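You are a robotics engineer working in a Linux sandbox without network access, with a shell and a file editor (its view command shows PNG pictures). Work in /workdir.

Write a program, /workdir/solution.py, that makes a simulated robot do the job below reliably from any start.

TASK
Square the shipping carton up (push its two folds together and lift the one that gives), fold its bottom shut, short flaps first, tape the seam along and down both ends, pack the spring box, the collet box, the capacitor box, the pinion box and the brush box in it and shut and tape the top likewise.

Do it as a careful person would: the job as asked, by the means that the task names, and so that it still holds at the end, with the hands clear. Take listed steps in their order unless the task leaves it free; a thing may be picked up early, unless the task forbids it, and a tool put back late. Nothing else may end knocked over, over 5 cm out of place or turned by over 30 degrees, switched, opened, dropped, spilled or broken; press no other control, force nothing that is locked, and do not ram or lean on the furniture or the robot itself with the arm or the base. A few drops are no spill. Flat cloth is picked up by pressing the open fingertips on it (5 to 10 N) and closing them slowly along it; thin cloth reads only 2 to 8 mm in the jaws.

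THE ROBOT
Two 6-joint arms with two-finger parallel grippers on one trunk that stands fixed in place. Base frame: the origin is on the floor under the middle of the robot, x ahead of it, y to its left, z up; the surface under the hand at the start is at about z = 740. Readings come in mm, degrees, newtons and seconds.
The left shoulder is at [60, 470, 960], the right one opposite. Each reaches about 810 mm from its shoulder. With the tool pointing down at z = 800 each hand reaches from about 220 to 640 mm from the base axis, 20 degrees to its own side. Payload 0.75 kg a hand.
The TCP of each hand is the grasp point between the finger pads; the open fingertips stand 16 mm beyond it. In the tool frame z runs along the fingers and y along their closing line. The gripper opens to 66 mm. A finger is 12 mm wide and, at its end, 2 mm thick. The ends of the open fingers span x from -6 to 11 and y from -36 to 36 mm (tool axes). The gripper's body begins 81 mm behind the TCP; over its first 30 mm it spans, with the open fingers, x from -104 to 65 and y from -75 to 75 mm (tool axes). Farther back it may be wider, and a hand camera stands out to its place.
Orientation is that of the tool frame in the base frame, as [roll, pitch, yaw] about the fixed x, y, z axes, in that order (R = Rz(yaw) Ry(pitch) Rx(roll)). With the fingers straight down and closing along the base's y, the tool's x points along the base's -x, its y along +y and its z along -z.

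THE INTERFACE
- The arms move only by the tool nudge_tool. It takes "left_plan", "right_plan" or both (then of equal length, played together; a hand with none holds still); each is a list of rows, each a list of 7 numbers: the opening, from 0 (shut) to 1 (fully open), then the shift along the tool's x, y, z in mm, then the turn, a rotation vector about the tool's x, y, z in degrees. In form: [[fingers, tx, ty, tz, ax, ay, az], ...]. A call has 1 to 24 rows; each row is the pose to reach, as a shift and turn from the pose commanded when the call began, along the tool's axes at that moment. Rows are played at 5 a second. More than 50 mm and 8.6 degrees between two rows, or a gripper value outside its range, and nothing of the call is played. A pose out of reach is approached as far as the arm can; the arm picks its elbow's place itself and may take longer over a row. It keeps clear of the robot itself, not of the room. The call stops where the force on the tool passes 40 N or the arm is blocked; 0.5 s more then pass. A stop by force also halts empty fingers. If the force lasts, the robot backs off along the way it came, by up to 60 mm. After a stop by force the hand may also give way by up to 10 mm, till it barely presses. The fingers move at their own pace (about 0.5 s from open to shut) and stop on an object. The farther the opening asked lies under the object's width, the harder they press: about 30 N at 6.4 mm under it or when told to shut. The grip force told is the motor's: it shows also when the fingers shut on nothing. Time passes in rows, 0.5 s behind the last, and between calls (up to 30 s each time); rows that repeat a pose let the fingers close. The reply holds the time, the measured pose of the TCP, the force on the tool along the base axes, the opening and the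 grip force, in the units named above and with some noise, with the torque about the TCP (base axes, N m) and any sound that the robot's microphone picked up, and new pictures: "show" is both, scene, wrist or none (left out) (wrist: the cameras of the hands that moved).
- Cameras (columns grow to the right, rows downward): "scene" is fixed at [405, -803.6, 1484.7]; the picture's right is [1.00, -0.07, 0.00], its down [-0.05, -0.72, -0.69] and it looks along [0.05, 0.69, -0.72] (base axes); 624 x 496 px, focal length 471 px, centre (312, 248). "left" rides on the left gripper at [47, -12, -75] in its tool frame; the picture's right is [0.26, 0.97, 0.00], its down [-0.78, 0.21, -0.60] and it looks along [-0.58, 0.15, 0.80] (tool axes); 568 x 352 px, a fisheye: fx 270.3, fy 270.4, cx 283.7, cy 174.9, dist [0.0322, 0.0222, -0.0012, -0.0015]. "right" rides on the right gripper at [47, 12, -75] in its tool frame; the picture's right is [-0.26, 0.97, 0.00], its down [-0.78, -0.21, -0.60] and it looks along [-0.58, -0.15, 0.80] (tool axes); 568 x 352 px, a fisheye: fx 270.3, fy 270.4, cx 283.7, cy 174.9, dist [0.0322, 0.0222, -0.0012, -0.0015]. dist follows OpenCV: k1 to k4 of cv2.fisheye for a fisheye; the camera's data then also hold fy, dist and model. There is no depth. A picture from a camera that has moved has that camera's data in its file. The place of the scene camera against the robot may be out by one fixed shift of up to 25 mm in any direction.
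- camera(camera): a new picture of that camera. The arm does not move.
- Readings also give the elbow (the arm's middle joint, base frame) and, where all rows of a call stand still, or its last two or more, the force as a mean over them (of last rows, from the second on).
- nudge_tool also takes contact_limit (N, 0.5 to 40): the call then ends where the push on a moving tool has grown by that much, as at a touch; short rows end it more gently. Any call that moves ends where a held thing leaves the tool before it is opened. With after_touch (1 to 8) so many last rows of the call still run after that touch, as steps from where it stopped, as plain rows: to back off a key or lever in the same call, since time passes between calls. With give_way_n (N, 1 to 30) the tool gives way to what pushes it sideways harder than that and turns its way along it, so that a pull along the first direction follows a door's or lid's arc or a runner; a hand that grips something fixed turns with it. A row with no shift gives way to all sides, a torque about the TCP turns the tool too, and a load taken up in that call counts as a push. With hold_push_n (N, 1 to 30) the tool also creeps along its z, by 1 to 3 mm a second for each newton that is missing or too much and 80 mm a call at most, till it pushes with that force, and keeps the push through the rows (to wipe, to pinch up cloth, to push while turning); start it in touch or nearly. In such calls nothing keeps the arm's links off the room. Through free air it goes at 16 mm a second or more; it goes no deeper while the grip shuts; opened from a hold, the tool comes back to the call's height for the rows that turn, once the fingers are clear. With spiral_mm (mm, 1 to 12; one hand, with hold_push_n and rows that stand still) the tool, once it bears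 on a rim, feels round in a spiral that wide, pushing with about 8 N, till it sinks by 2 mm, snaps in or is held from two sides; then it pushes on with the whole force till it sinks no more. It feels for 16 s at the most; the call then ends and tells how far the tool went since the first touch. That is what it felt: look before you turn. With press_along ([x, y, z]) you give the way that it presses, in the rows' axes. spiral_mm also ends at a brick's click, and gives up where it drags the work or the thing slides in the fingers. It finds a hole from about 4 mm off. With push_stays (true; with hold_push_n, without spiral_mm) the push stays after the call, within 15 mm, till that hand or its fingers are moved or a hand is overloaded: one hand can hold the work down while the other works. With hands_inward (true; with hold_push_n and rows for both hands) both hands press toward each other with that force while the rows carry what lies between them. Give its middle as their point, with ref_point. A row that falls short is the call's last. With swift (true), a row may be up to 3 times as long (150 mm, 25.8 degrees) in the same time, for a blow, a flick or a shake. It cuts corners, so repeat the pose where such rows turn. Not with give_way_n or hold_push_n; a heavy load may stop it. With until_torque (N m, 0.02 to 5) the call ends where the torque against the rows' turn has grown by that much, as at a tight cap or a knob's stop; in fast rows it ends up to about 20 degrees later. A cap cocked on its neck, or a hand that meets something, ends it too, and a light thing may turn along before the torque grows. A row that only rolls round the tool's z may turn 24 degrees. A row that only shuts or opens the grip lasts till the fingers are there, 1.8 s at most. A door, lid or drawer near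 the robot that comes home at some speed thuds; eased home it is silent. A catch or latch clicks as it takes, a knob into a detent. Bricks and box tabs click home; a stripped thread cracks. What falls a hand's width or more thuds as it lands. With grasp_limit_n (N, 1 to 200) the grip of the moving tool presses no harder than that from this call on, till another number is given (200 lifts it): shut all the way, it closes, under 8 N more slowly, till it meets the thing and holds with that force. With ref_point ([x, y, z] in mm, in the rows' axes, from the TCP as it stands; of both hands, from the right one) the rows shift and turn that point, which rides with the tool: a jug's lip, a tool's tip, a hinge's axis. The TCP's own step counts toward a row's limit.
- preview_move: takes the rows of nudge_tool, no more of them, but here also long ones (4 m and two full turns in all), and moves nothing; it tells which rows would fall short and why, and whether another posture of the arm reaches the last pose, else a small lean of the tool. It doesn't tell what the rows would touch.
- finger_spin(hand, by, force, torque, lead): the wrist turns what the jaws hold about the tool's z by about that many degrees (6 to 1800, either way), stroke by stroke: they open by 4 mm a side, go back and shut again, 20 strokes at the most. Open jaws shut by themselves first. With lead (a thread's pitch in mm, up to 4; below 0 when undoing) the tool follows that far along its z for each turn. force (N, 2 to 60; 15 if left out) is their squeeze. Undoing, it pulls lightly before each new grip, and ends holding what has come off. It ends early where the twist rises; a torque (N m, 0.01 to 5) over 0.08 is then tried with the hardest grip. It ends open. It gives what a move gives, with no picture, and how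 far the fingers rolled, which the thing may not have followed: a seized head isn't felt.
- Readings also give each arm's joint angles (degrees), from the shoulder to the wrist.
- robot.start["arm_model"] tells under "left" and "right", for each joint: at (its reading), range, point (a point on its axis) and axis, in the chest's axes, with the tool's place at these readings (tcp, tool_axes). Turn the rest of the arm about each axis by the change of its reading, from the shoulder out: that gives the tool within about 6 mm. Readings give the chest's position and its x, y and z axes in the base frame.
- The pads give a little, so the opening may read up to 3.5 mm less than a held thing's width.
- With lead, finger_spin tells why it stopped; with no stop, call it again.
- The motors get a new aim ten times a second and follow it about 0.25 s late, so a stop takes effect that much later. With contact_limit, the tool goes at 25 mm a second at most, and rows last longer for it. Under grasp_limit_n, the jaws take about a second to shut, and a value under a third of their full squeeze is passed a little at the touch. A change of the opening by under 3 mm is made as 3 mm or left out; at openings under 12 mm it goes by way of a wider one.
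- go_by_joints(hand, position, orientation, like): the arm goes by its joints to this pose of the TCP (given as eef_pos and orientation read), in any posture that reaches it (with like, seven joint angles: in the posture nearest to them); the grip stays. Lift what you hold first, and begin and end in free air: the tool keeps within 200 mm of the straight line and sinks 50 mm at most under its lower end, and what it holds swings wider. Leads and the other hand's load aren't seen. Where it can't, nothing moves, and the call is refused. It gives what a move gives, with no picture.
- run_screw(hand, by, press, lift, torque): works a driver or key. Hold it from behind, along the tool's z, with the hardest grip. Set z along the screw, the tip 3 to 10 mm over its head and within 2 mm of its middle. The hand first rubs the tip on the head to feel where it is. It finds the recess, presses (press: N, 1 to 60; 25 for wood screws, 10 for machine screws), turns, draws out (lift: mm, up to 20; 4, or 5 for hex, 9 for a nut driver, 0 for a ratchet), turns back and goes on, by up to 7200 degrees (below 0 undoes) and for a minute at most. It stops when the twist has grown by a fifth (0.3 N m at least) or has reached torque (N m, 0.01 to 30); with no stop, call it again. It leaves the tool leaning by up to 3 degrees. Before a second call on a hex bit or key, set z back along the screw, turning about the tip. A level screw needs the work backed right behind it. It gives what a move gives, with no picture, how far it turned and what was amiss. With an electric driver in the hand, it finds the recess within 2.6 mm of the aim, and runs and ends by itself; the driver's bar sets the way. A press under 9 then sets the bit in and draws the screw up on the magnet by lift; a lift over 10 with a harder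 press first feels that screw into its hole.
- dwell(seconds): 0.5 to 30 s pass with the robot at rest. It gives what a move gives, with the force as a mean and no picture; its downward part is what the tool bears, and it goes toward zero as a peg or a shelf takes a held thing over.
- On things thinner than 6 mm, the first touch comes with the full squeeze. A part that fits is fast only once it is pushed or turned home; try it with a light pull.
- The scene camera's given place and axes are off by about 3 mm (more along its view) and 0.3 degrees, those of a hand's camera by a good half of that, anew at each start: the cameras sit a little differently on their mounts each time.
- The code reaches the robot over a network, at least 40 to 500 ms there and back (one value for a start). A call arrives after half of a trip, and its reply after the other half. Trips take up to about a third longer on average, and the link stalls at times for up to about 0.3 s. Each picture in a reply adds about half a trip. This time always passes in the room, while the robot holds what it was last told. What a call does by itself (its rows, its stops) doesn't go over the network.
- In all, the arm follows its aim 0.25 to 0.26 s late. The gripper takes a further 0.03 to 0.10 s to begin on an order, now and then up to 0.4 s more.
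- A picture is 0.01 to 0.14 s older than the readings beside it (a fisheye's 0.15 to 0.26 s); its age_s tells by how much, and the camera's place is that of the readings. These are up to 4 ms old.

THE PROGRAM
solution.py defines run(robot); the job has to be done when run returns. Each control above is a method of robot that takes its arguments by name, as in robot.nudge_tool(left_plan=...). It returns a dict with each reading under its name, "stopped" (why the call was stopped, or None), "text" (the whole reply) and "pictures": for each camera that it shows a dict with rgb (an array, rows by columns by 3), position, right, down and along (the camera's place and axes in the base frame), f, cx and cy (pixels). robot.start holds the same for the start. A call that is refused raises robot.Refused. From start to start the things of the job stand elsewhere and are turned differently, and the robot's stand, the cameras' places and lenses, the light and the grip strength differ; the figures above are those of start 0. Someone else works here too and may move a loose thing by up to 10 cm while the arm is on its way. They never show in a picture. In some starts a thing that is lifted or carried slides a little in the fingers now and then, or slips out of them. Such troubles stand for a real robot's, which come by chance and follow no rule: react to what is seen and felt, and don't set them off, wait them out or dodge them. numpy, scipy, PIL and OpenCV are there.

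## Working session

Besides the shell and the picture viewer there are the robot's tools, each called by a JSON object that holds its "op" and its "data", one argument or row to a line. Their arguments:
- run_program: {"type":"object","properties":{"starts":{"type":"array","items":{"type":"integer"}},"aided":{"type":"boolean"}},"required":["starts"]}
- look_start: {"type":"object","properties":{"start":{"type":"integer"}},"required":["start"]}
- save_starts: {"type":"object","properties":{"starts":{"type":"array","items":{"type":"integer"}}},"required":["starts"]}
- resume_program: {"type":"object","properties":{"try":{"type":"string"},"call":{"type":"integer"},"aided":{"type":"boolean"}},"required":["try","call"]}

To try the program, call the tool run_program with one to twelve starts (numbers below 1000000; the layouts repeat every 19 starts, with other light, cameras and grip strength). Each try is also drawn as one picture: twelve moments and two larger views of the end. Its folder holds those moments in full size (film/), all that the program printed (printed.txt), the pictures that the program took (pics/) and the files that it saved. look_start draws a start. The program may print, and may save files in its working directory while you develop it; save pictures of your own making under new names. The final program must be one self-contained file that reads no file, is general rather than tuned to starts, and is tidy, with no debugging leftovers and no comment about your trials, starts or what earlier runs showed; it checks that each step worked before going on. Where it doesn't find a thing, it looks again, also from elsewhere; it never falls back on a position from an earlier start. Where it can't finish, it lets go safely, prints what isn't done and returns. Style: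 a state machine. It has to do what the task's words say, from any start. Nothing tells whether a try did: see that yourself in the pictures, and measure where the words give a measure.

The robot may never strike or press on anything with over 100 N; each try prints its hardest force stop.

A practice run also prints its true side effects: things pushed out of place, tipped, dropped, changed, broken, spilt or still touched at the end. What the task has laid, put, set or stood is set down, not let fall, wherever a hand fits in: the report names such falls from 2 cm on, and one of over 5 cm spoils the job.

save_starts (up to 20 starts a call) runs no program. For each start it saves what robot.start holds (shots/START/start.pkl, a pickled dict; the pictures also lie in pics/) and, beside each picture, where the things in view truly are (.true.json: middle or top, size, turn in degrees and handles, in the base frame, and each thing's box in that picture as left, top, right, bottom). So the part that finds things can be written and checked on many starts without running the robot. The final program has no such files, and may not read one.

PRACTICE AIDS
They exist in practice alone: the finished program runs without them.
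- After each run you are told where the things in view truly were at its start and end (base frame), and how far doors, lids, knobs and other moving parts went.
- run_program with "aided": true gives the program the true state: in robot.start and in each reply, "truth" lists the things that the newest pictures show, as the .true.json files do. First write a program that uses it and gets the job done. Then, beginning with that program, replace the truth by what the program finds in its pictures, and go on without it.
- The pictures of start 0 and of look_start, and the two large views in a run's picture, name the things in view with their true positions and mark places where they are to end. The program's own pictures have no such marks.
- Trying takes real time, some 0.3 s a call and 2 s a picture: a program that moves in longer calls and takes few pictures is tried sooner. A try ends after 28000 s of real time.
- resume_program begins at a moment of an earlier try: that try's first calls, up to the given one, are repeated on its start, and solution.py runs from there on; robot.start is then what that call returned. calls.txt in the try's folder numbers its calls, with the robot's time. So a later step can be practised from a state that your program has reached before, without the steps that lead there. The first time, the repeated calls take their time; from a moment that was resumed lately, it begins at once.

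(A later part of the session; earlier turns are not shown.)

View /tmp/v0.png

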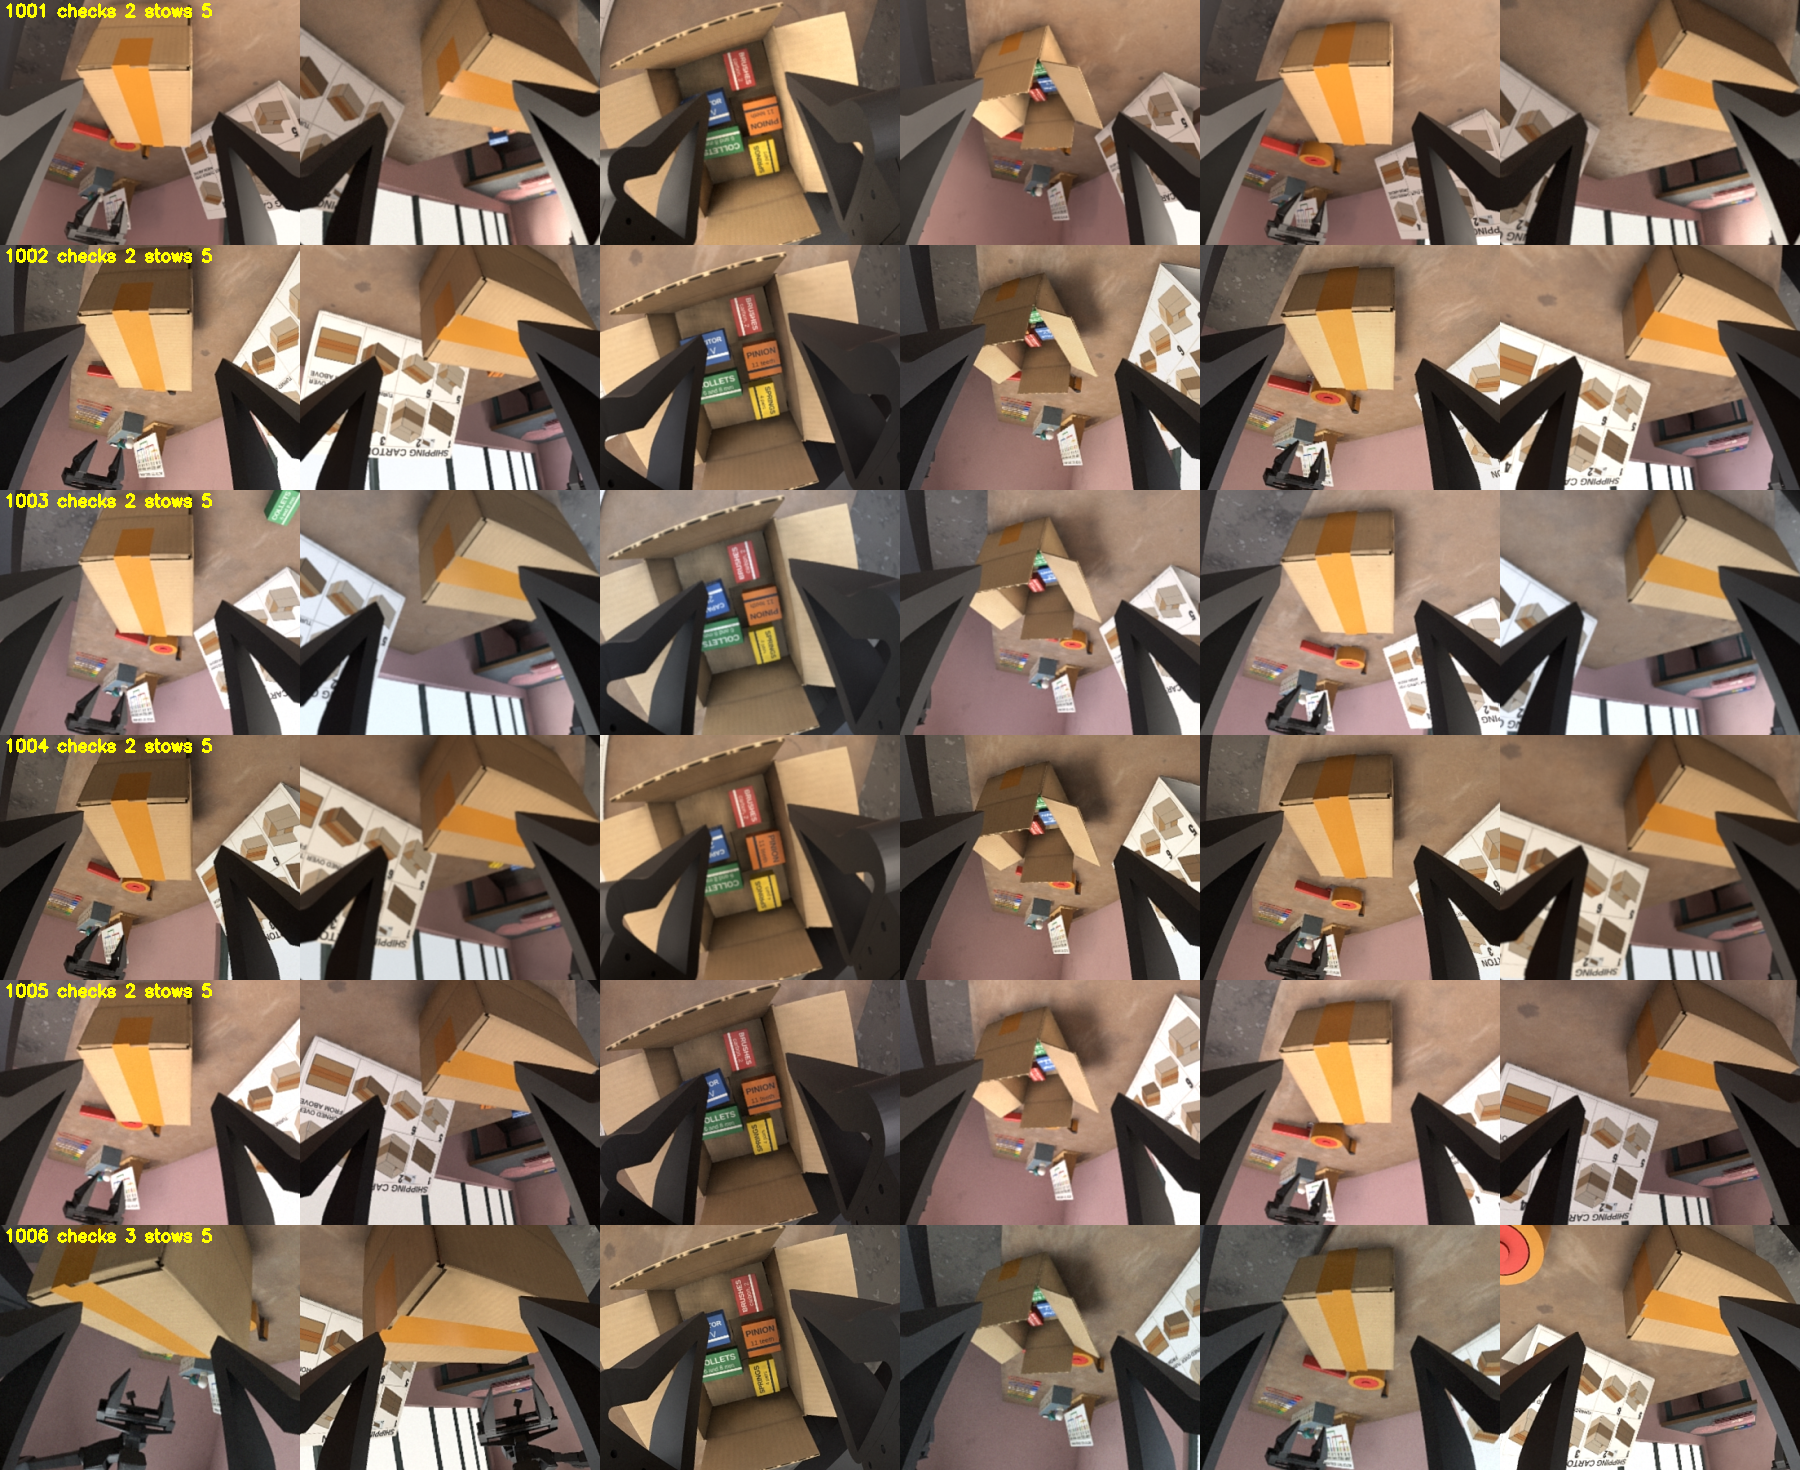

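View /tmp/v1.png

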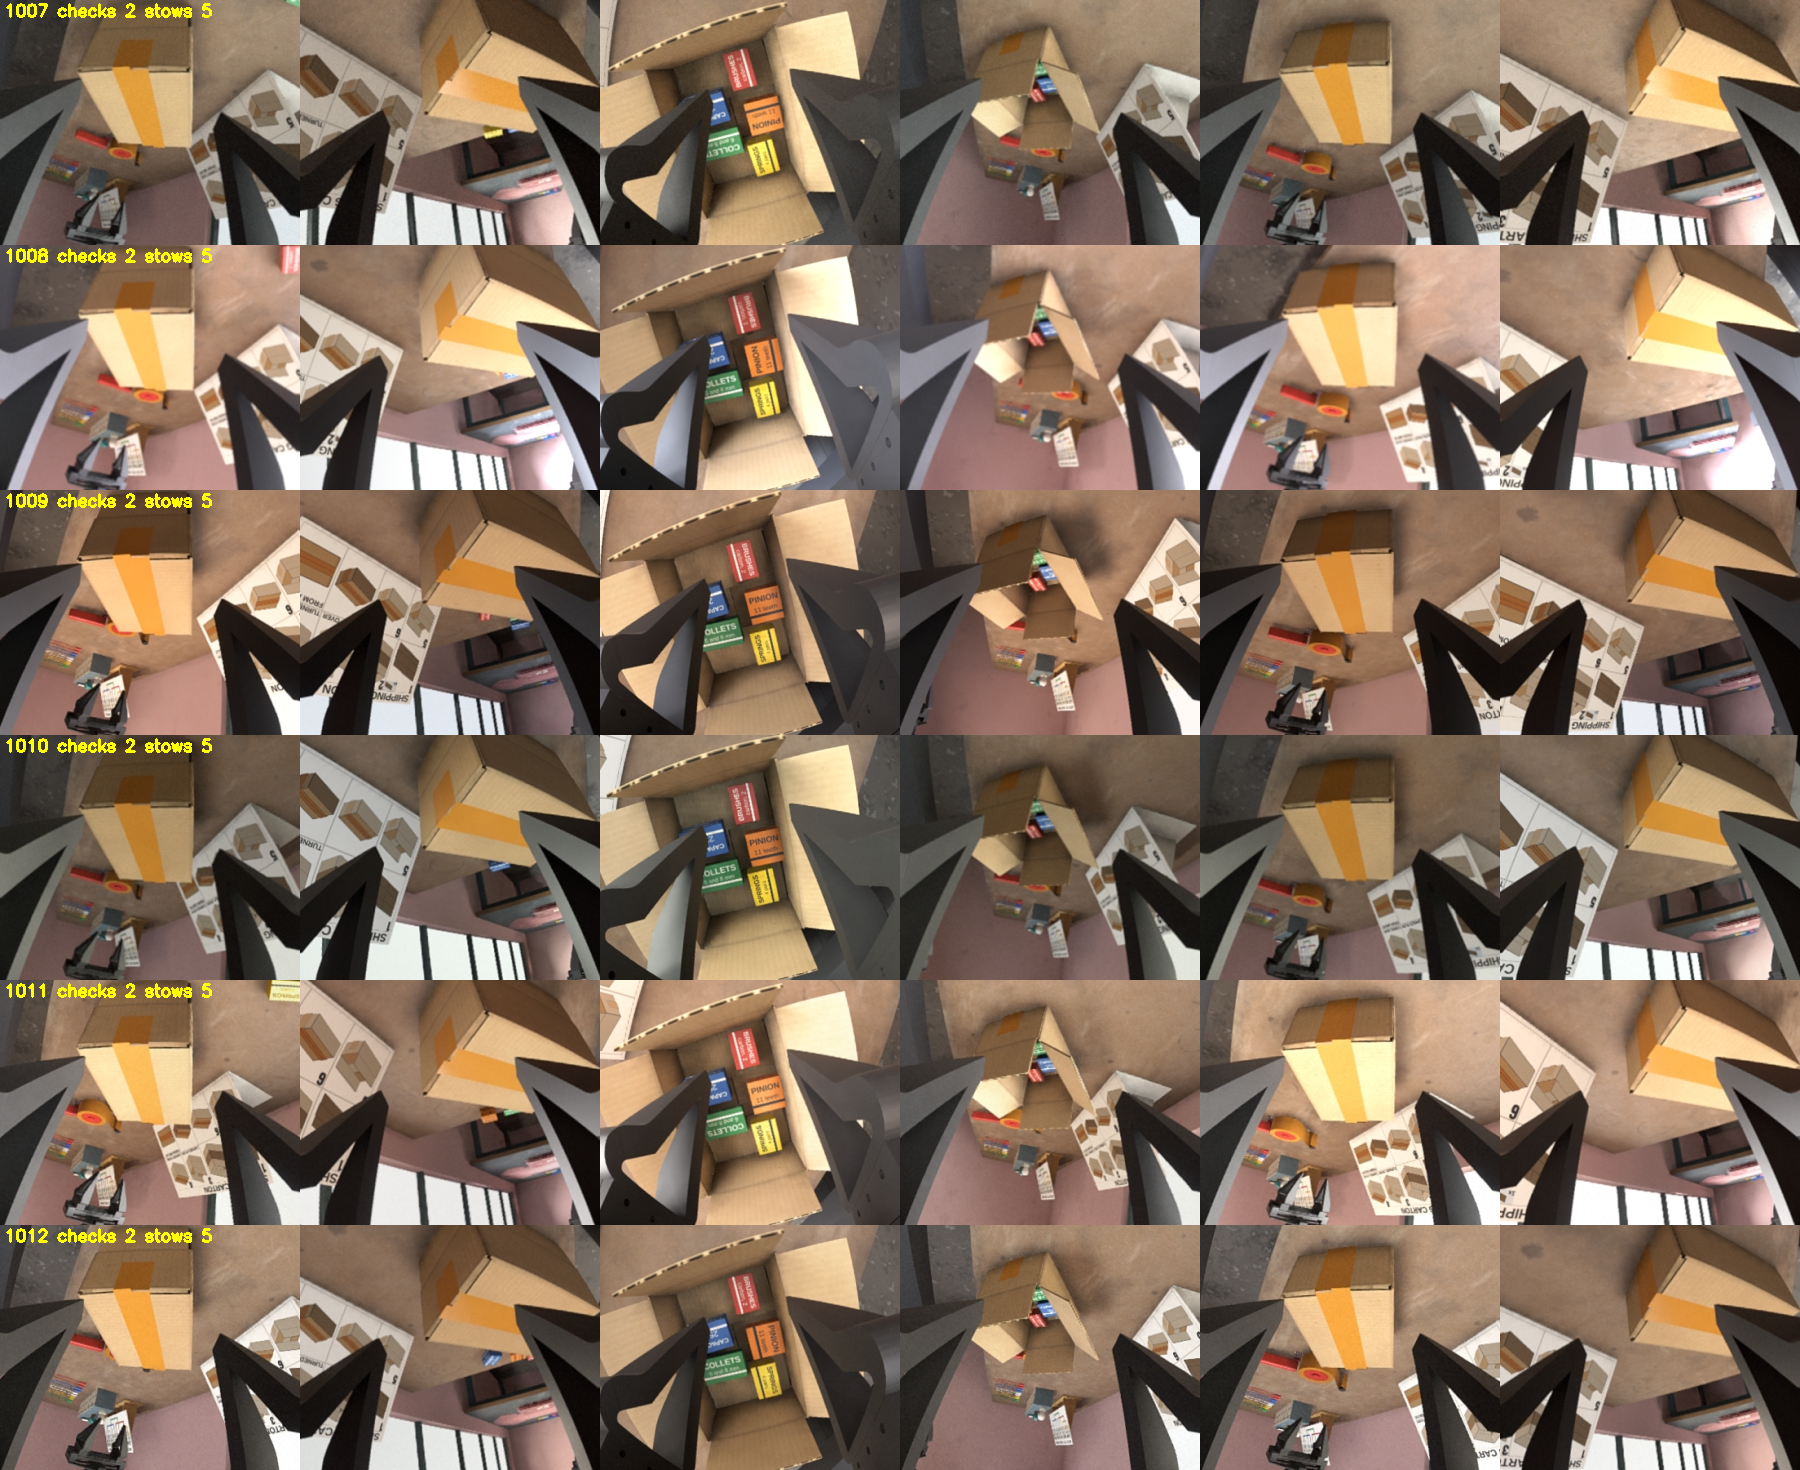

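{"op": "run_program", "data": {
  "starts": [1013,1014,1015,1016,1017,1018,1019,20003,31337,47010,555555,900001],
  "aided": false
}}

```text
start 1013: the program ran to its end; ended at 2186 s after 856 calls; force stops 0; side effects: none; picture: runs/115_start1013/film.png
truly, at the start (base frame, mm): shipping carton middle [468.0, -57.0, 742.0], turned -81.0 degrees; spring box middle [525.0, 141.0, 753.0], turned -42.0 degrees; shipping carton inside top [426.0, -64.0, 818.0], turned -81.0 degrees; collet box middle [333.0, 118.0, 755.0], turned 95.0 degrees; capacitor box middle [486.0, 237.0, 756.0], turned -6.0 degrees; pinion box middle [308.0, 254.0, 758.0], turned 154.0 degrees; brush box middle [421.0, 142.0, 752.0], turned 155.0 degrees; shipping carton left bottom flap middle [381.0, -35.0, 748.0], turned to 0.0 degrees (shut 90.0, open 0.0); shipping carton left wall middle [462.0, -22.0, 748.0], turned to 2.0 degrees (shut 90.0, open 0.0); shipping carton front bottom flap middle [382.0, -71.0, 742.0], turned to 0.0 degrees (shut 90.0, open 0.0); shipping carton left top flap middle [544.0, -10.0, 748.0], turned to 0.0 degrees (shut 90.0, open 0.0); shipping carton back bottom flap middle [406.0, -219.0, 751.0], turned to 0.0 degrees (shut 90.0, open 0.0); shipping carton front top flap middle [553.0, -44.0, 742.0], turned to 0.0 degrees (shut 90.0, open 0.0); shipping carton right bottom flap middle [415.0, -253.0, 744.0], turned to -0.0 degrees (shut 90.0, open 0.0); shipping carton back wall middle [491.0, -205.0, 751.0], turned to 178.0 degrees (shut 90.0, open 0.0); shipping carton right wall middle [497.0, -240.0, 744.0], turned to 2.0 degrees (shut 90.0, open 0.0)
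truly, at the end (base frame, mm): shipping carton middle [496.0, -106.0, 790.0], turned -45.0 degrees; shipping carton inside top [442.0, -161.0, 748.0], turned -45.0 degrees
truly, parts that move: shipping carton left bottom flap turns from 90 (shut) to 0 (open) degrees: 0 at the start, -0.9 to 143.2 on the way, 89.7 at the end; shipping carton left wall turns from 90 (shut) to 0 (open) degrees: 2 at the start, 2 to 135 on the way, 88.3 at the end; shipping carton front bottom flap turns from 90 (shut) to 0 (open) degrees: 0 at the start, -0.8 to 90.3 on the way, 90 at the end; shipping carton left top flap turns from 90 (shut) to 0 (open) degrees: 0 at the start, -1.8 to 142.5 on the way, 90 at the end; shipping carton back bottom flap turns from 90 (shut) to 0 (open) degrees: 0 at the start, -4.7 to 90.3 on the way, 90 at the end; shipping carton front top flap turns from 90 (shut) to 0 (open) degrees: 0 at the start, -103 to 90.3 on the way, 90.3 at the end; shipping carton right bottom flap turns from 90 (shut) to 0 (open) degrees: -0 at the start, -2.9 to 144.3 on the way, 89.7 at the end; shipping carton back wall turns from 90 (shut) to 0 (open) degrees: 178 at the start, 45 to 178 on the way, 91.7 at the end
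pack: the pinion box is not where it was
The carton is packed, shut and taped.

start 1014: the program ran to its end; ended at 291 s after 132 calls; force stops 0; side effects: none; picture: runs/115_start1014/film.png
truly, at the start (base frame, mm): spring box middle [344.0, 177.0, 753.0], turned -82.0 degrees; shipping carton inside top [431.0, -183.0, 818.0], turned -113.0 degrees; collet box middle [399.0, 8.0, 755.0], turned -98.0 degrees; capacitor box middle [473.0, 26.0, 756.0], turned -100.0 degrees; pinion box middle [307.0, 87.0, 758.0], turned -149.0 degrees; brush box middle [564.0, -20.0, 752.0], turned -151.0 degrees; shipping carton back bottom flap middle [332.0, -304.0, 751.0], turned to 0.0 degrees (shut 90.0, open 0.0); shipping carton front bottom flap middle [390.0, -166.0, 742.0], turned to 0.0 degrees (shut 90.0, open 0.0); shipping carton right bottom flap middle [323.0, -338.0, 744.0], turned to -0.0 degrees (shut 90.0, open 0.0); shipping carton back wall middle [412.0, -337.0, 751.0], turned to 178.0 degrees (shut 90.0, open 0.0); shipping carton left bottom flap middle [407.0, -135.0, 748.0], turned to 0.0 degrees (shut 90.0, open 0.0); shipping carton right wall middle [399.0, -370.0, 744.0], turned to 2.0 degrees (shut 90.0, open 0.0); shipping carton left wall middle [483.0, -167.0, 748.0], turned to 2.0 degrees (shut 90.0, open 0.0); shipping carton back top flap middle [492.0, -371.0, 751.0], turned to 0.0 degrees (shut 90.0, open 0.0); shipping carton right top flap middle [475.0, -401.0, 744.0], turned to -0.0 degrees (shut 90.0, open 0.0); shipping carton front top flap middle [549.0, -232.0, 742.0], turned to 0.0 degrees (shut 90.0, open 0.0)
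truly, at the end (base frame, mm): shipping carton middle [470.0, -199.0, 742.0], turned -113.0 degrees; spring box middle [344.0, 177.0, 753.0], turned -82.0 degrees; shipping carton inside top [431.0, -183.0, 818.0], turned -113.0 degrees; collet box middle [513.0, 252.0, 755.0], turned 180.0 degrees; capacitor box middle [429.0, 238.0, 756.0], turned 180.0 degrees; pinion box middle [307.0, 87.0, 758.0], turned -149.0 degrees; brush box middle [422.0, 165.0, 752.0], turned 168.0 degrees; shipping carton right bottom flap middle [323.0, -338.0, 744.0], turned to -0.0 degrees (shut 90.0, open 0.0); shipping carton right wall middle [399.0, -370.0, 744.0], turned to 2.0 degrees (shut 90.0, open 0.0); shipping carton back bottom flap middle [332.0, -304.0, 751.0], turned to 0.0 degrees (shut 90.0, open 0.0)
truly, parts that move: shipping carton back bottom flap turns from 90 (shut) to 0 (open) degrees: 0 at the start, 0 to 0 on the way, 0 at the end; shipping carton front bottom flap turns from 90 (shut) to 0 (open) degrees: 0 at the start, 0 to 0 on the way, 0 at the end; shipping carton right bottom flap turns from 90 (shut) to 0 (open) degrees: -0 at the start, -0 to -0 on the way, -0 at the end; shipping carton back wall turns from 90 (shut) to 0 (open) degrees: 178 at the start, 178 to 178 on the way, 178 at the end; shipping carton left bottom flap turns from 90 (shut) to 0 (open) degrees: 0 at the start, 0 to 0 on the way, 0 at the end; shipping carton right wall turns from 90 (shut) to 0 (open) degrees: 2 at the start, 2 to 2 on the way, 2 at the end; shipping carton left wall turns from 90 (shut) to 0 (open) degrees: 2 at the start, 2 to 2 on the way, 2 at the end; shipping carton back top flap turns from 90 (shut) to 0 (open) degrees: 0 at the start, 0 to 0 on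 the way, 0 at the end
clear: a box cannot be moved out of the way
clear: a box cannot be moved out of the way
clear: a box cannot be moved out of the way
clear: a box cannot be moved out of the way
clear: a box cannot be moved out of the way
clear: a box cannot be moved out of the way
clear: a box cannot be moved out of the way
clear: a box cannot be moved out of the way
clear: a box cannot be moved out of the way
clear: a box cannot be moved out of the way
clear: a box cannot be moved out of the way
Giving up at 'clear': the bottom is not shut and taped; the spring box is not packed; the collet box is not packed; the capacitor box is not packed; the pinion box is not packed; the brush box is not packed; the top is not shut and taped.

start 1015: the program ran to its end; ended at 1964 s after 819 calls; force stops 0; side effects: none; picture: runs/115_start1015/film.png
truly, at the start (base frame, mm): spring box middle [289.0, 111.0, 753.0], turned -153.0 degrees; shipping carton inside top [461.0, -147.0, 818.0], turned -84.0 degrees; collet box middle [384.0, 300.0, 755.0], turned -1.0 degrees; capacitor box middle [406.0, 57.0, 756.0], turned -128.0 degrees; pinion box middle [396.0, 176.0, 758.0], turned 40.0 degrees; brush box middle [547.0, 176.0, 752.0], turned -16.0 degrees; shipping carton left bottom flap middle [418.0, -116.0, 748.0], turned to 0.0 degrees (shut 90.0, open 0.0); shipping carton front bottom flap middle [417.0, -151.0, 742.0], turned to 0.0 degrees (shut 90.0, open 0.0); shipping carton back bottom flap middle [432.0, -300.0, 751.0], turned to 0.0 degrees (shut 90.0, open 0.0); shipping carton left wall middle [500.0, -108.0, 748.0], turned to 2.0 degrees (shut 90.0, open 0.0); shipping carton right bottom flap middle [439.0, -335.0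, 744.0], turned to -0.0 degrees (shut 90.0, open 0.0); shipping carton back wall middle [518.0, -292.0, 751.0], turned to 178.0 degrees (shut 90.0, open 0.0); shipping carton left top flap middle [582.0, -99.0, 748.0], turned to 0.0 degrees (shut 90.0, open 0.0); shipping carton right wall middle [521.0, -327.0, 744.0], turned to 2.0 degrees (shut 90.0, open 0.0); shipping carton front top flap middle [589.0, -134.0, 742.0], turned to 0.0 degrees (shut 90.0, open 0.0); shipping carton back top flap middle [604.0, -283.0, 751.0], turned to 0.0 degrees (shut 90.0, open 0.0)
truly, at the end (base frame, mm): shipping carton middle [502.0, -87.0, 790.0], turned -43.0 degrees; shipping carton inside top [450.0, -144.0, 748.0], turned -43.0 degrees
truly, parts that move: shipping carton left bottom flap turns from 90 (shut) to 0 (open) degrees: 0 at the start, -1.9 to 142.4 on the way, 89.7 at the end; shipping carton front bottom flap turns from 90 (shut) to 0 (open) degrees: 0 at the start, -1.3 to 90.3 on the way, 90 at the end; shipping carton back bottom flap turns from 90 (shut) to 0 (open) degrees: 0 at the start, -10.5 to 90.6 on the way, 90 at the end; shipping carton left wall turns from 90 (shut) to 0 (open) degrees: 2 at the start, 2 to 135 on the way, 87.9 at the end; shipping carton right bottom flap turns from 90 (shut) to 0 (open) degrees: -0 at the start, -3.3 to 142.6 on the way, 89.7 at the end; shipping carton back wall turns from 90 (shut) to 0 (open) degrees: 178 at the start, 45 to 178 on the way, 92.1 at the end; shipping carton left top flap turns from 90 (shut) to 0 (open) degrees: 0 at the start, -1.4 to 142.5 on the way, 90 at the end; shipping carton right wall turns from 90 (shut) to 0 (open) degrees: 2 at the start, 2 to 135 on the way, 87.9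 at the end
The carton is packed, shut and taped.

start 1016: the program ran to its end; ended at 2180 s after 892 calls; force stops 0; side effects: none; picture: runs/115_start1016/film.png
truly, at the start (base frame, mm): spring box middle [281.0, 104.0, 753.0], turned -96.0 degrees; shipping carton inside top [410.0, -80.0, 818.0], turned -93.0 degrees; collet box middle [345.0, 268.0, 755.0], turned 63.0 degrees; capacitor box middle [580.0, 114.0, 756.0], turned 108.0 degrees; pinion box middle [503.0, 182.0, 758.0], turned -7.0 degrees; brush box middle [401.0, 151.0, 752.0], turned 77.0 degrees; shipping carton left bottom flap middle [372.0, -43.0, 748.0], turned to 0.0 degrees (shut 90.0, open 0.0); shipping carton front bottom flap middle [366.0, -78.0, 742.0], turned to 0.0 degrees (shut 90.0, open 0.0); shipping carton back bottom flap middle [357.0, -227.0, 751.0], turned to 0.0 degrees (shut 90.0, open 0.0); shipping carton left wall middle [454.0, -48.0, 748.0], turned to 2.0 degrees (shut 90.0, open 0.0); shipping carton right bottom flap middle [359.0, -263.0, 744.0], turned to -0.0 degrees (shut 90.0, open 0.0); shipping carton back wall middle [443.0, -233.0, 751.0], turned to 178.0 degrees (shut 90.0, open 0.0); shipping carton right wall middle [441.0, -268.0, 744.0], turned to 2.0 degrees (shut 90.0, open 0.0); shipping carton left top flap middle [537.0, -53.0, 748.0], turned to 0.0 degrees (shut 90.0, open 0.0); shipping carton front top flap middle [538.0, -88.0, 742.0], turned to 0.0 degrees (shut 90.0, open 0.0); shipping carton back top flap middle [529.0, -238.0, 751.0], turned to 0.0 degrees (shut 90.0, open 0.0)
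truly, at the end (base frame, mm): shipping carton middle [483.0, -111.0, 790.0], turned -42.0 degrees; shipping carton inside top [432.0, -168.0, 748.0], turned -42.0 degrees
truly, parts that move: shipping carton left bottom flap turns from 90 (shut) to 0 (open) degrees: 0 at the start, -1.5 to 142.5 on the way, 89.7 at the end; shipping carton front bottom flap turns from 90 (shut) to 0 (open) degrees: 0 at the start, -1.5 to 90.3 on the way, 90 at the end; shipping carton back bottom flap turns from 90 (shut) to 0 (open) degrees: 0 at the start, -7.1 to 90.4 on the way, 90 at the end; shipping carton left wall turns from 90 (shut) to 0 (open) degrees: 2 at the start, 2 to 135 on the way, 88 at the end; shipping carton right bottom flap turns from 90 (shut) to 0 (open) degrees: -0 at the start, -2.9 to 145.7 on the way, 89.7 at the end; shipping carton back wall turns from 90 (shut) to 0 (open) degrees: 178 at the start, 45 to 178 on the way, 92 at the end; shipping carton right wall turns from 90 (shut) to 0 (open) degrees: 2 at the start, 2 to 135 on the way, 88 at the end; shipping carton left top flap turns from 90 (shut) to 0 (open) degrees: 0 at the start, -1.8 to 142.5 on the way, 90 at the end
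pack: the fingers have missed the spring box
The carton is packed, shut and taped.

start 1017: the program ran to its end; ended at 2082 s after 885 calls; force stops 0; side effects: none; picture: runs/115_start1017/film.png
truly, at the start (base frame, mm): shipping carton middle [471.0, -106.0, 742.0], turned -86.0 degrees; spring box middle [365.0, 93.0, 753.0], turned -57.0 degrees; shipping carton inside top [429.0, -108.0, 818.0], turned -86.0 degrees; collet box middle [280.0, 202.0, 755.0], turned -97.0 degrees; capacitor box middle [365.0, 192.0, 756.0], turned -81.0 degrees; pinion box middle [465.0, 216.0, 758.0], turned 149.0 degrees; brush box middle [578.0, 66.0, 752.0], turned 164.0 degrees; shipping carton front bottom flap middle [385.0, -111.0, 742.0], turned to 0.0 degrees (shut 90.0, open 0.0); shipping carton left bottom flap middle [387.0, -76.0, 748.0], turned to 0.0 degrees (shut 90.0, open 0.0); shipping carton back bottom flap middle [395.0, -261.0, 751.0], turned to 0.0 degrees (shut 90.0, open 0.0); shipping carton right bottom flap middle [401.0, -296.0, 744.0], turned to -0.0 degrees (shut 90.0, open 0.0); shipping carton left wall middle [469.0, -71.0, 748.0], turned to 2.0 degrees (shut 90.0, open 0.0); shipping carton back wall middle [481.0, -255.0, 751.0], turned to 178.0 degrees (shut 90.0, open 0.0); shipping carton right wall middle [484.0, -290.0, 744.0], turned to 2.0 degrees (shut 90.0, open 0.0); shipping carton left top flap middle [551.0, -65.0, 748.0], turned to 0.0 degrees (shut 90.0, open 0.0); shipping carton front top flap middle [558.0, -100.0, 742.0], turned to 0.0 degrees (shut 90.0, open 0.0)
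truly, at the end (base frame, mm): shipping carton middle [494.0, -100.0, 790.0], turned -42.0 degrees; shipping carton inside top [443.0, -157.0, 748.0], turned -42.0 degrees
truly, parts that move: shipping carton front bottom flap turns from 90 (shut) to 0 (open) degrees: 0 at the start, -1.4 to 90.3 on the way, 90 at the end; shipping carton left bottom flap turns from 90 (shut) to 0 (open) degrees: 0 at the start, -1.5 to 142.2 on the way, 89.7 at the end; shipping carton back bottom flap turns from 90 (shut) to 0 (open) degrees: 0 at the start, -10 to 90.5 on the way, 90 at the end; shipping carton right bottom flap turns from 90 (shut) to 0 (open) degrees: -0 at the start, -2.8 to 144.5 on the way, 89.7 at the end; shipping carton left wall turns from 90 (shut) to 0 (open) degrees: 2 at the start, 2 to 135 on the way, 87.4 at the end; shipping carton back wall turns from 90 (shut) to 0 (open) degrees: 178 at the start, 45 to 178 on the way, 92.6 at the end; shipping carton right wall turns from 90 (shut) to 0 (open) degrees: 2 at the start, 2 to 135 on the way, 87.4 at the end; shipping carton left top flap turns from 90 (shut) to 0 (open) degrees: 0 at the start, -3.8 to 142.5 on the way, 90 at the end
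seek: a box is not in sight
pack: the fingers have missed the spring box
The carton is packed, shut and taped.

start 1018: the program ran to its end; ended at 666 s after 242 calls; force stops 0; side effects: none; picture: runs/115_start1018/film.png
truly, at the start (base frame, mm): shipping carton middle [456.0, -153.0, 742.0], turned -71.0 degrees; spring box middle [329.0, 196.0, 753.0], turned 74.0 degrees; shipping carton inside top [417.0, -167.0, 818.0], turned -71.0 degrees; collet box middle [425.0, 69.0, 755.0], turned 102.0 degrees; capacitor box middle [542.0, 163.0, 756.0], turned -89.0 degrees; pinion box middle [513.0, 307.0, 758.0], turned 4.0 degrees; brush box middle [552.0, 78.0, 752.0], turned 154.0 degrees; shipping carton left bottom flap middle [367.0, -148.0, 748.0], turned to 0.0 degrees (shut 90.0, open 0.0); shipping carton front bottom flap middle [375.0, -182.0, 742.0], turned to 0.0 degrees (shut 90.0, open 0.0); shipping carton left wall middle [445.0, -120.0, 748.0], turned to 2.0 degrees (shut 90.0, open 0.0); shipping carton left top flap middle [522.0, -93.0, 748.0], turned to 0.0 degrees (shut 90.0, open 0.0); shipping carton back bottom flap middle [425.0, -324.0, 751.0], turned to 0.0 degrees (shut 90.0, open 0.0); shipping carton front top flap middle [538.0, -125.0, 742.0], turned to 0.0 degrees (shut 90.0, open 0.0); shipping carton back wall middle [506.0, -295.0, 751.0], turned to 178.0 degrees (shut 90.0, open 0.0); shipping carton right bottom flap middle [440.0, -355.0, 744.0], turned to -0.0 degrees (shut 90.0, open 0.0); shipping carton right wall middle [518.0, -328.0, 744.0], turned to 2.0 degrees (shut 90.0, open 0.0)
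truly, at the end (base frame, mm): shipping carton middle [383.0, -183.0, 864.0], turned -44.0 degrees; spring box middle [329.0, 196.0, 753.0], turned 74.0 degrees; collet box middle [421.0, 256.0, 755.0], turned 0.0 degrees; capacitor box middle [542.0, 163.0, 756.0], turned -89.0 degrees; brush box middle [552.0, 78.0, 752.0], turned 154.0 degrees; shipping carton front bottom flap middle [384.0, -183.0, 950.0], turned to 1.0 degrees (shut 90.0, open 0.0)
truly, parts that move: shipping carton left bottom flap turns from 90 (shut) to 0 (open) degrees: 0 at the start, -2.7 to 56.5 on the way, 29.6 at the end; shipping carton front bottom flap turns from 90 (shut) to 0 (open) degrees: 0 at the start, 0 to 10.1 on the way, 1 at the end; shipping carton left wall turns from 90 (shut) to 0 (open) degrees: 2 at the start, 2 to 135 on the way, 87.1 at the end; shipping carton left top flap turns from 90 (shut) to 0 (open) degrees: 0 at the start, 0 to 0.1 on the way, 0.1 at the end; shipping carton back bottom flap turns from 90 (shut) to 0 (open) degrees: 0 at the start, -7.2 to 3.6 on the way, 0.5 at the end; shipping carton front top flap turns from 90 (shut) to 0 (open) degrees: 0 at the start, -0.1 to 15.9 on the way, 3.2 at the end; shipping carton back wall turns from 90 (shut) to 0 (open) degrees: 178 at the start, 45 to 178 on the way, 92.9 at the end; shipping carton right bottom flap turns from 90 (shut) to 0 (open) degrees: -0 at the start, -5.2 to -0 on the way, -1.3 at the end
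crease_short: the fingers have missed the flap
crease_short: the fingers have missed the flap
crease_short: the fingers have missed the flap
crease_short: the fingers have missed the flap
Giving up at 'crease_short': the bottom is not shut and taped; the spring box is not packed; the collet box is not packed; the capacitor box is not packed; the pinion box is not packed; the brush box is not packed; the top is not shut and taped.

start 1019: the program ran to its end; ended at 2159 s after 918 calls; force stops 0; side effects: none; picture: runs/115_start1019/film.png
truly, at the start (base frame, mm): shipping carton middle [449.0, -268.0, 742.0], turned -82.0 degrees; spring box middle [457.0, 70.0, 753.0], turned 81.0 degrees; shipping carton inside top [407.0, -274.0, 818.0], turned -82.0 degrees; collet box middle [375.0, 127.0, 755.0], turned -21.0 degrees; capacitor box middle [316.0, 30.0, 756.0], turned 91.0 degrees; pinion box middle [400.0, -22.0, 758.0], turned 121.0 degrees; brush box middle [567.0, -12.0, 752.0], turned 170.0 degrees; shipping carton left bottom flap middle [362.0, -246.0, 748.0], turned to 0.0 degrees (shut 90.0, open 0.0); shipping carton front bottom flap middle [363.0, -281.0, 742.0], turned to 0.0 degrees (shut 90.0, open 0.0); shipping carton left wall middle [444.0, -234.0, 748.0], turned to 2.0 degrees (shut 90.0, open 0.0); shipping carton back bottom flap middle [385.0, -429.0, 751.0], turned to 0.0 degrees (shut 90.0, open 0.0); shipping carton back wall middle [471.0, -417.0, 751.0], turned to 178.0 degrees (shut 90.0, open 0.0); shipping carton left top flap middle [525.0, -222.0, 748.0], turned to 0.0 degrees (shut 90.0, open 0.0); shipping carton right bottom flap middle [394.0, -463.0, 744.0], turned to -0.0 degrees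 (shut 90.0, open 0.0); shipping carton front top flap middle [534.0, -256.0, 742.0], turned to 0.0 degrees (shut 90.0, open 0.0); shipping carton right wall middle [476.0, -452.0, 744.0], turned to 2.0 degrees (shut 90.0, open 0.0)
truly, at the end (base frame, mm): shipping carton middle [491.0, -98.0, 790.0], turned -41.0 degrees; shipping carton inside top [441.0, -156.0, 748.0], turned -41.0 degrees
truly, parts that move: shipping carton left bottom flap turns from 90 (shut) to 0 (open) degrees: 0 at the start, -1.9 to 142.8 on the way, 89.7 at the end; shipping carton front bottom flap turns from 90 (shut) to 0 (open) degrees: 0 at the start, -0.4 to 90.3 on the way, 90 at the end; shipping carton left wall turns from 90 (shut) to 0 (open) degrees: 2 at the start, 2 to 135 on the way, 89.1 at the end; shipping carton back bottom flap turns from 90 (shut) to 0 (open) degrees: 0 at the start, -9.8 to 90.5 on the way, 90 at the end; shipping carton back wall turns from 90 (shut) to 0 (open) degrees: 178 at the start, 45 to 178 on the way, 90.9 at the end; shipping carton left top flap turns from 90 (shut) to 0 (open) degrees: 0 at the start, -2.8 to 142.5 on the way, 90 at the end; shipping carton right bottom flap turns from 90 (shut) to 0 (open) degrees: -0 at the start, -3.3 to 142.7 on the way, 89.7 at the end; shipping carton front top flap turns from 90 (shut) to 0 (open) degrees: 0 at the start, -111.8 to 90.5 on the way, 90.3 at the end
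The carton is packed, shut and taped.

start 20003: the program ran to its end; ended at 2373 s after 938 calls; force stops 0; side effects: none; picture: runs/115_start20003/film.png
truly, at the start (base frame, mm): shipping carton middle [468.0, -144.0, 742.0], turned -75.0 degrees; spring box middle [331.0, 90.0, 753.0], turned 2.0 degrees; shipping carton inside top [428.0, -155.0, 818.0], turned -75.0 degrees; collet box middle [566.0, 96.0, 755.0], turned 117.0 degrees; capacitor box middle [478.0, 195.0, 756.0], turned -23.0 degrees; pinion box middle [328.0, 183.0, 758.0], turned -26.0 degrees; brush box middle [438.0, 68.0, 752.0], turned 55.0 degrees; shipping carton left bottom flap middle [380.0, -131.0, 748.0], turned to 0.0 degrees (shut 90.0, open 0.0); shipping carton front bottom flap middle [385.0, -166.0, 742.0], turned to 0.0 degrees (shut 90.0, open 0.0); shipping carton left wall middle [459.0, -110.0, 748.0], turned to 2.0 degrees (shut 90.0, open 0.0); shipping carton back bottom flap middle [424.0, -311.0, 751.0], turned to 0.0 degrees (shut 90.0, open 0.0); shipping carton left top flap middle [539.0, -88.0, 748.0], turned to 0.0 degrees (shut 90.0, open 0.0); shipping carton back wall middle [507.0, -288.0, 751.0], turned to 178.0 degrees (shut 90.0, open 0.0); shipping carton front top flap middle [552.0, -121.0, 742.0], turned to 0.0 degrees (shut 90.0, open 0.0); shipping carton right bottom flap middle [437.0, -344.0, 744.0], turned to -0.0 degrees (shut 90.0, open 0.0); shipping carton right wall middle [517.0, -322.0, 744.0], turned to 2.0 degrees (shut 90.0, open 0.0)
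truly, at the end (base frame, mm): shipping carton middle [499.0, -93.0, 790.0], turned -44.0 degrees; shipping carton inside top [445.0, -148.0, 748.0], turned -44.0 degrees
truly, parts that move: shipping carton left bottom flap turns from 90 (shut) to 0 (open) degrees: 0 at the start, -0.8 to 146.2 on the way, 89.7 at the end; shipping carton front bottom flap turns from 90 (shut) to 0 (open) degrees: 0 at the start, -1.5 to 90.3 on the way, 90 at the end; shipping carton left wall turns from 90 (shut) to 0 (open) degrees: 2 at the start, 2 to 135 on the way, 87.9 at the end; shipping carton back bottom flap turns from 90 (shut) to 0 (open) degrees: 0 at the start, -10.6 to 90.3 on the way, 90 at the end; shipping carton left top flap turns from 90 (shut) to 0 (open) degrees: 0 at the start, -2.6 to 142.5 on the way, 90 at the end; shipping carton back wall turns from 90 (shut) to 0 (open) degrees: 178 at the start, 45 to 178 on the way, 92.1 at the end; shipping carton front top flap turns from 90 (shut) to 0 (open) degrees: 0 at the start, -115.9 to 90.4 on the way, 90.3 at the end; shipping carton right bottom flap turns from 90 (shut) to 0 (open) degrees: -0 at the start, -0 to 147.2 on the way, 89.8 at the end
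tape: the tape does not take
check_tape: the tape is not whole
The carton is packed, shut and taped.

start 31337: the program ran to its end; ended at 2049 s after 851 calls; force stops 0; side effects: none; picture: runs/115_start31337/film.png
truly, at the start (base frame, mm): shipping carton middle [468.0, -57.0, 742.0], turned -81.0 degrees; spring box middle [525.0, 141.0, 753.0], turned -42.0 degrees; shipping carton inside top [426.0, -64.0, 818.0], turned -81.0 degrees; collet box middle [333.0, 118.0, 755.0], turned 95.0 degrees; capacitor box middle [486.0, 237.0, 756.0], turned -6.0 degrees; pinion box middle [308.0, 254.0, 758.0], turned 154.0 degrees; brush box middle [421.0, 142.0, 752.0], turned 155.0 degrees; shipping carton front bottom flap middle [382.0, -71.0, 742.0], turned to 0.0 degrees (shut 90.0, open 0.0); shipping carton left bottom flap middle [381.0, -35.0, 748.0], turned to 0.0 degrees (shut 90.0, open 0.0); shipping carton back bottom flap middle [406.0, -219.0, 751.0], turned to 0.0 degrees (shut 90.0, open 0.0); shipping carton left wall middle [462.0, -22.0, 748.0], turned to 2.0 degrees (shut 90.0, open 0.0); shipping carton right bottom flap middle [415.0, -253.0, 744.0], turned to -0.0 degrees (shut 90.0, open 0.0); shipping carton back wall middle [491.0, -205.0, 751.0], turned to 178.0 degrees (shut 90.0, open 0.0); shipping carton right wall middle [497.0, -240.0, 744.0], turned to 2.0 degrees (shut 90.0, open 0.0); shipping carton left top flap middle [544.0, -10.0, 748.0], turned to 0.0 degrees (shut 90.0, open 0.0); shipping carton front top flap middle [553.0, -44.0, 742.0], turned to 0.0 degrees (shut 90.0, open 0.0)
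truly, at the end (base frame, mm): shipping carton middle [478.0, -97.0, 790.0], turned -36.0 degrees; shipping carton inside top [433.0, -159.0, 748.0], turned -36.0 degrees
truly, parts that move: shipping carton front bottom flap turns from 90 (shut) to 0 (open) degrees: 0 at the start, -3.4 to 90.3 on the way, 90 at the end; shipping carton left bottom flap turns from 90 (shut) to 0 (open) degrees: 0 at the start, -0.4 to 142.8 on the way, 89.7 at the end; shipping carton back bottom flap turns from 90 (shut) to 0 (open) degrees: 0 at the start, -6.8 to 90.3 on the way, 90 at the end; shipping carton left wall turns from 90 (shut) to 0 (open) degrees: 2 at the start, 2 to 132.8 on the way, 88 at the end; shipping carton right bottom flap turns from 90 (shut) to 0 (open) degrees: -0 at the start, -0 to 146.5 on the way, 89.7 at the end; shipping carton back wall turns from 90 (shut) to 0 (open) degrees: 178 at the start, 47.2 to 178 on the way, 92 at the end; shipping carton right wall turns from 90 (shut) to 0 (open) degrees: 2 at the start, 2 to 132.8 on the way, 88 at the end; shipping carton left top flap turns from 90 (shut) to 0 (open) degrees: 0 at the start, -1.3 to 142.5 on the way, 90 at the end
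seek: a box is not in sight
The carton is packed, shut and taped.

start 47010: the program ran to its end; ended at 2068 s after 885 calls; force stops 0; side effects: none; picture: runs/115_start47010/film.png
truly, at the start (base frame, mm): shipping carton middle [471.0, -193.0, 742.0], turned -95.0 degrees; spring box middle [531.0, 99.0, 753.0], turned -130.0 degrees; shipping carton inside top [429.0, -190.0, 818.0], turned -95.0 degrees; collet box middle [452.0, 55.0, 755.0], turned 92.0 degrees; capacitor box middle [357.0, 45.0, 756.0], turned 25.0 degrees; pinion box middle [302.0, -49.0, 758.0], turned 63.0 degrees; brush box middle [323.0, 176.0, 752.0], turned -115.0 degrees; shipping carton back bottom flap middle [373.0, -336.0, 751.0], turned to 0.0 degrees (shut 90.0, open 0.0); shipping carton back wall middle [459.0, -343.0, 751.0], turned to 178.0 degrees (shut 90.0, open 0.0); shipping carton front bottom flap middle [385.0, -186.0, 742.0], turned to 0.0 degrees (shut 90.0, open 0.0); shipping carton left bottom flap middle [392.0, -151.0, 748.0], turned to 0.0 degrees (shut 90.0, open 0.0); shipping carton left wall middle [474.0, -158.0, 748.0], turned to 2.0 degrees (shut 90.0, open 0.0); shipping carton back top flap middle [545.0, -350.0, 751.0], turned to 0.0 degrees (shut 90.0, open 0.0); shipping carton front top flap middle [557.0, -200.0, 742.0], turned to 0.0 degrees (shut 90.0, open 0.0); shipping carton left top flap middle [556.0, -165.0, 748.0], turned to 0.0 degrees (shut 90.0, open 0.0); red tape gun middle [463.0, -599.0, 769.0], turned 22.0 degrees
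truly, at the end (base frame, mm): shipping carton middle [475.0, -99.0, 790.0], turned -39.0 degrees; shipping carton inside top [426.0, -159.0, 748.0], turned -39.0 degrees; red tape gun middle [467.0, -600.0, 769.0], turned 21.0 degrees
truly, parts that move: shipping carton back bottom flap turns from 90 (shut) to 0 (open) degrees: 0 at the start, -7.1 to 90.3 on the way, 90 at the end; shipping carton back wall turns from 90 (shut) to 0 (open) degrees: 178 at the start, 45 to 178 on the way, 92 at the end; shipping carton front bottom flap turns from 90 (shut) to 0 (open) degrees: 0 at the start, -1.5 to 90.3 on the way, 90 at the end; shipping carton left bottom flap turns from 90 (shut) to 0 (open) degrees: 0 at the start, -5 to 146 on the way, 89.7 at the end; shipping carton left wall turns from 90 (shut) to 0 (open) degrees: 2 at the start, 2 to 135 on the way, 88 at the end; shipping carton back top flap turns from 90 (shut) to 0 (open) degrees: 0 at the start, -97 to 90.3 on the way, 90.1 at the end; shipping carton front top flap turns from 90 (shut) to 0 (open) degrees: 0 at the start, -88.3 to 90.3 on the way, 90.3 at the end; shipping carton left top flap turns from 90 (shut) to 0 (open) degrees: 0 at the start, 0 to 142.5 on the way, 90 at the end
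clear: the fingers have missed the spring box
The carton is packed, shut and taped.

start 555555: the program ran to its end; ended at 1982 s after 828 calls; force stops 0; side effects: none; picture: runs/115_start555555/film.png
truly, at the start (base frame, mm): shipping carton middle [462.0, -41.0, 742.0], turned -97.0 degrees; spring box middle [302.0, 197.0, 753.0], turned 113.0 degrees; shipping carton inside top [420.0, -36.0, 818.0], turned -97.0 degrees; collet box middle [303.0, 300.0, 755.0], turned -41.0 degrees; capacitor box middle [405.0, 155.0, 756.0], turned -81.0 degrees; pinion box middle [529.0, 182.0, 758.0], turned 48.0 degrees; brush box middle [299.0, 96.0, 752.0], turned 173.0 degrees; shipping carton front bottom flap middle [376.0, -31.0, 742.0], turned to 0.0 degrees (shut 90.0, open 0.0); shipping carton left bottom flap middle [384.0, 3.0, 748.0], turned to 0.0 degrees (shut 90.0, open 0.0); shipping carton back bottom flap middle [359.0, -180.0, 751.0], turned to 0.0 degrees (shut 90.0, open 0.0); shipping carton left wall middle [466.0, -6.0, 748.0], turned to 2.0 degrees (shut 90.0, open 0.0); shipping carton right bottom flap middle [358.0, -215.0, 744.0], turned to -0.0 degrees (shut 90.0, open 0.0); shipping carton back wall middle [444.0, -190.0, 751.0], turned to 178.0 degrees (shut 90.0, open 0.0); shipping carton left top flap middle [548.0, -16.0, 748.0], turned to 0.0 degrees (shut 90.0, open 0.0); shipping carton front top flap middle [547.0, -51.0, 742.0], turned to 0.0 degrees (shut 90.0, open 0.0); shipping carton back top flap middle [530.0, -200.0, 751.0], turned to 0.0 degrees (shut 90.0, open 0.0)
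truly, at the end (base frame, mm): shipping carton middle [507.0, -87.0, 790.0], turned -39.0 degrees; shipping carton inside top [458.0, -147.0, 748.0], turned -39.0 degrees
truly, parts that move: shipping carton front bottom flap turns from 90 (shut) to 0 (open) degrees: 0 at the start, -0.5 to 90.3 on the way, 90 at the end; shipping carton left bottom flap turns from 90 (shut) to 0 (open) degrees: 0 at the start, -2.3 to 142.9 on the way, 89.7 at the end; shipping carton back bottom flap turns from 90 (shut) to 0 (open) degrees: 0 at the start, -10.6 to 90.4 on the way, 90 at the end; shipping carton left wall turns from 90 (shut) to 0 (open) degrees: 2 at the start, 2 to 135 on the way, 89.1 at the end; shipping carton right bottom flap turns from 90 (shut) to 0 (open) degrees: -0 at the start, -4.2 to 145.4 on the way, 89.7 at the end; shipping carton back wall turns from 90 (shut) to 0 (open) degrees: 178 at the start, 45 to 178 on the way, 90.9 at the end; shipping carton left top flap turns from 90 (shut) to 0 (open) degrees: 0 at the start, -2.2 to 142.5 on the way, 90 at the end; shipping carton front top flap turns from 90 (shut) to 0 (open) degrees: 0 at the start, -109.8 to 90.6 on the way, 90.3 at the end
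seek: a box is not in sight
The carton is packed, shut and taped.

start 900001: the program ran to its end; ended at 2126 s after 859 calls; force stops 0; side effects: none; picture: runs/115_start900001/film.png
truly, at the start (base frame, mm): shipping carton middle [452.0, -83.0, 742.0], turned -93.0 degrees; spring box middle [281.0, 104.0, 753.0], turned -96.0 degrees; shipping carton inside top [410.0, -80.0, 818.0], turned -93.0 degrees; collet box middle [344.0, 268.0, 755.0], turned 63.0 degrees; capacitor box middle [580.0, 114.0, 756.0], turned 108.0 degrees; pinion box middle [502.0, 182.0, 758.0], turned -7.0 degrees; brush box middle [401.0, 152.0, 752.0], turned 77.0 degrees; shipping carton left bottom flap middle [372.0, -43.0, 748.0], turned to 0.0 degrees (shut 90.0, open 0.0); shipping carton front bottom flap middle [366.0, -78.0, 742.0], turned to 0.0 degrees (shut 90.0, open 0.0); shipping carton back bottom flap middle [357.0, -227.0, 751.0], turned to 0.0 degrees (shut 90.0, open 0.0); shipping carton left wall middle [454.0, -48.0, 748.0], turned to 2.0 degrees (shut 90.0, open 0.0); shipping carton right bottom flap middle [359.0, -262.0, 744.0], turned to -0.0 degrees (shut 90.0, open 0.0); shipping carton back wall middle [443.0, -232.0, 751.0], turned to 178.0 degrees (shut 90.0, open 0.0); shipping carton left top flap middle [537.0, -53.0, 748.0], turned to 0.0 degrees (shut 90.0, open 0.0); shipping carton front top flap middle [538.0, -88.0, 742.0], turned to 0.0 degrees (shut 90.0, open 0.0); shipping carton back top flap middle [529.0, -238.0, 751.0], turned to 0.0 degrees (shut 90.0, open 0.0)
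truly, at the end (base frame, mm): shipping carton middle [482.0, -113.0, 790.0], turned -45.0 degrees; shipping carton inside top [428.0, -167.0, 748.0], turned -45.0 degrees
truly, parts that move: shipping carton left bottom flap turns from 90 (shut) to 0 (open) degrees: 0 at the start, -2.7 to 139.1 on the way, 89.7 at the end; shipping carton front bottom flap turns from 90 (shut) to 0 (open) degrees: 0 at the start, -2.1 to 90.3 on the way, 90 at the end; shipping carton back bottom flap turns from 90 (shut) to 0 (open) degrees: 0 at the start, -5.9 to 90.3 on the way, 90 at the end; shipping carton left wall turns from 90 (shut) to 0 (open) degrees: 2 at the start, 2 to 135 on the way, 89.3 at the end; shipping carton right bottom flap turns from 90 (shut) to 0 (open) degrees: -0 at the start, -3.4 to 143.6 on the way, 89.7 at the end; shipping carton back wall turns from 90 (shut) to 0 (open) degrees: 178 at the start, 45 to 178 on the way, 90.7 at the end; shipping carton left top flap turns from 90 (shut) to 0 (open) degrees: 0 at the start, -6.7 to 142.6 on the way, 90.5 at the end; shipping carton front top flap turns from 90 (shut) to 0 (open) degrees: 0 at the start, -113.6 to 90.4 on the way, 90.3 at the end
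pack: stopped in row 6 (left hand): the held thing left the tool; the commanded pose is now the measured one
The carton is packed, shut and taped.
```

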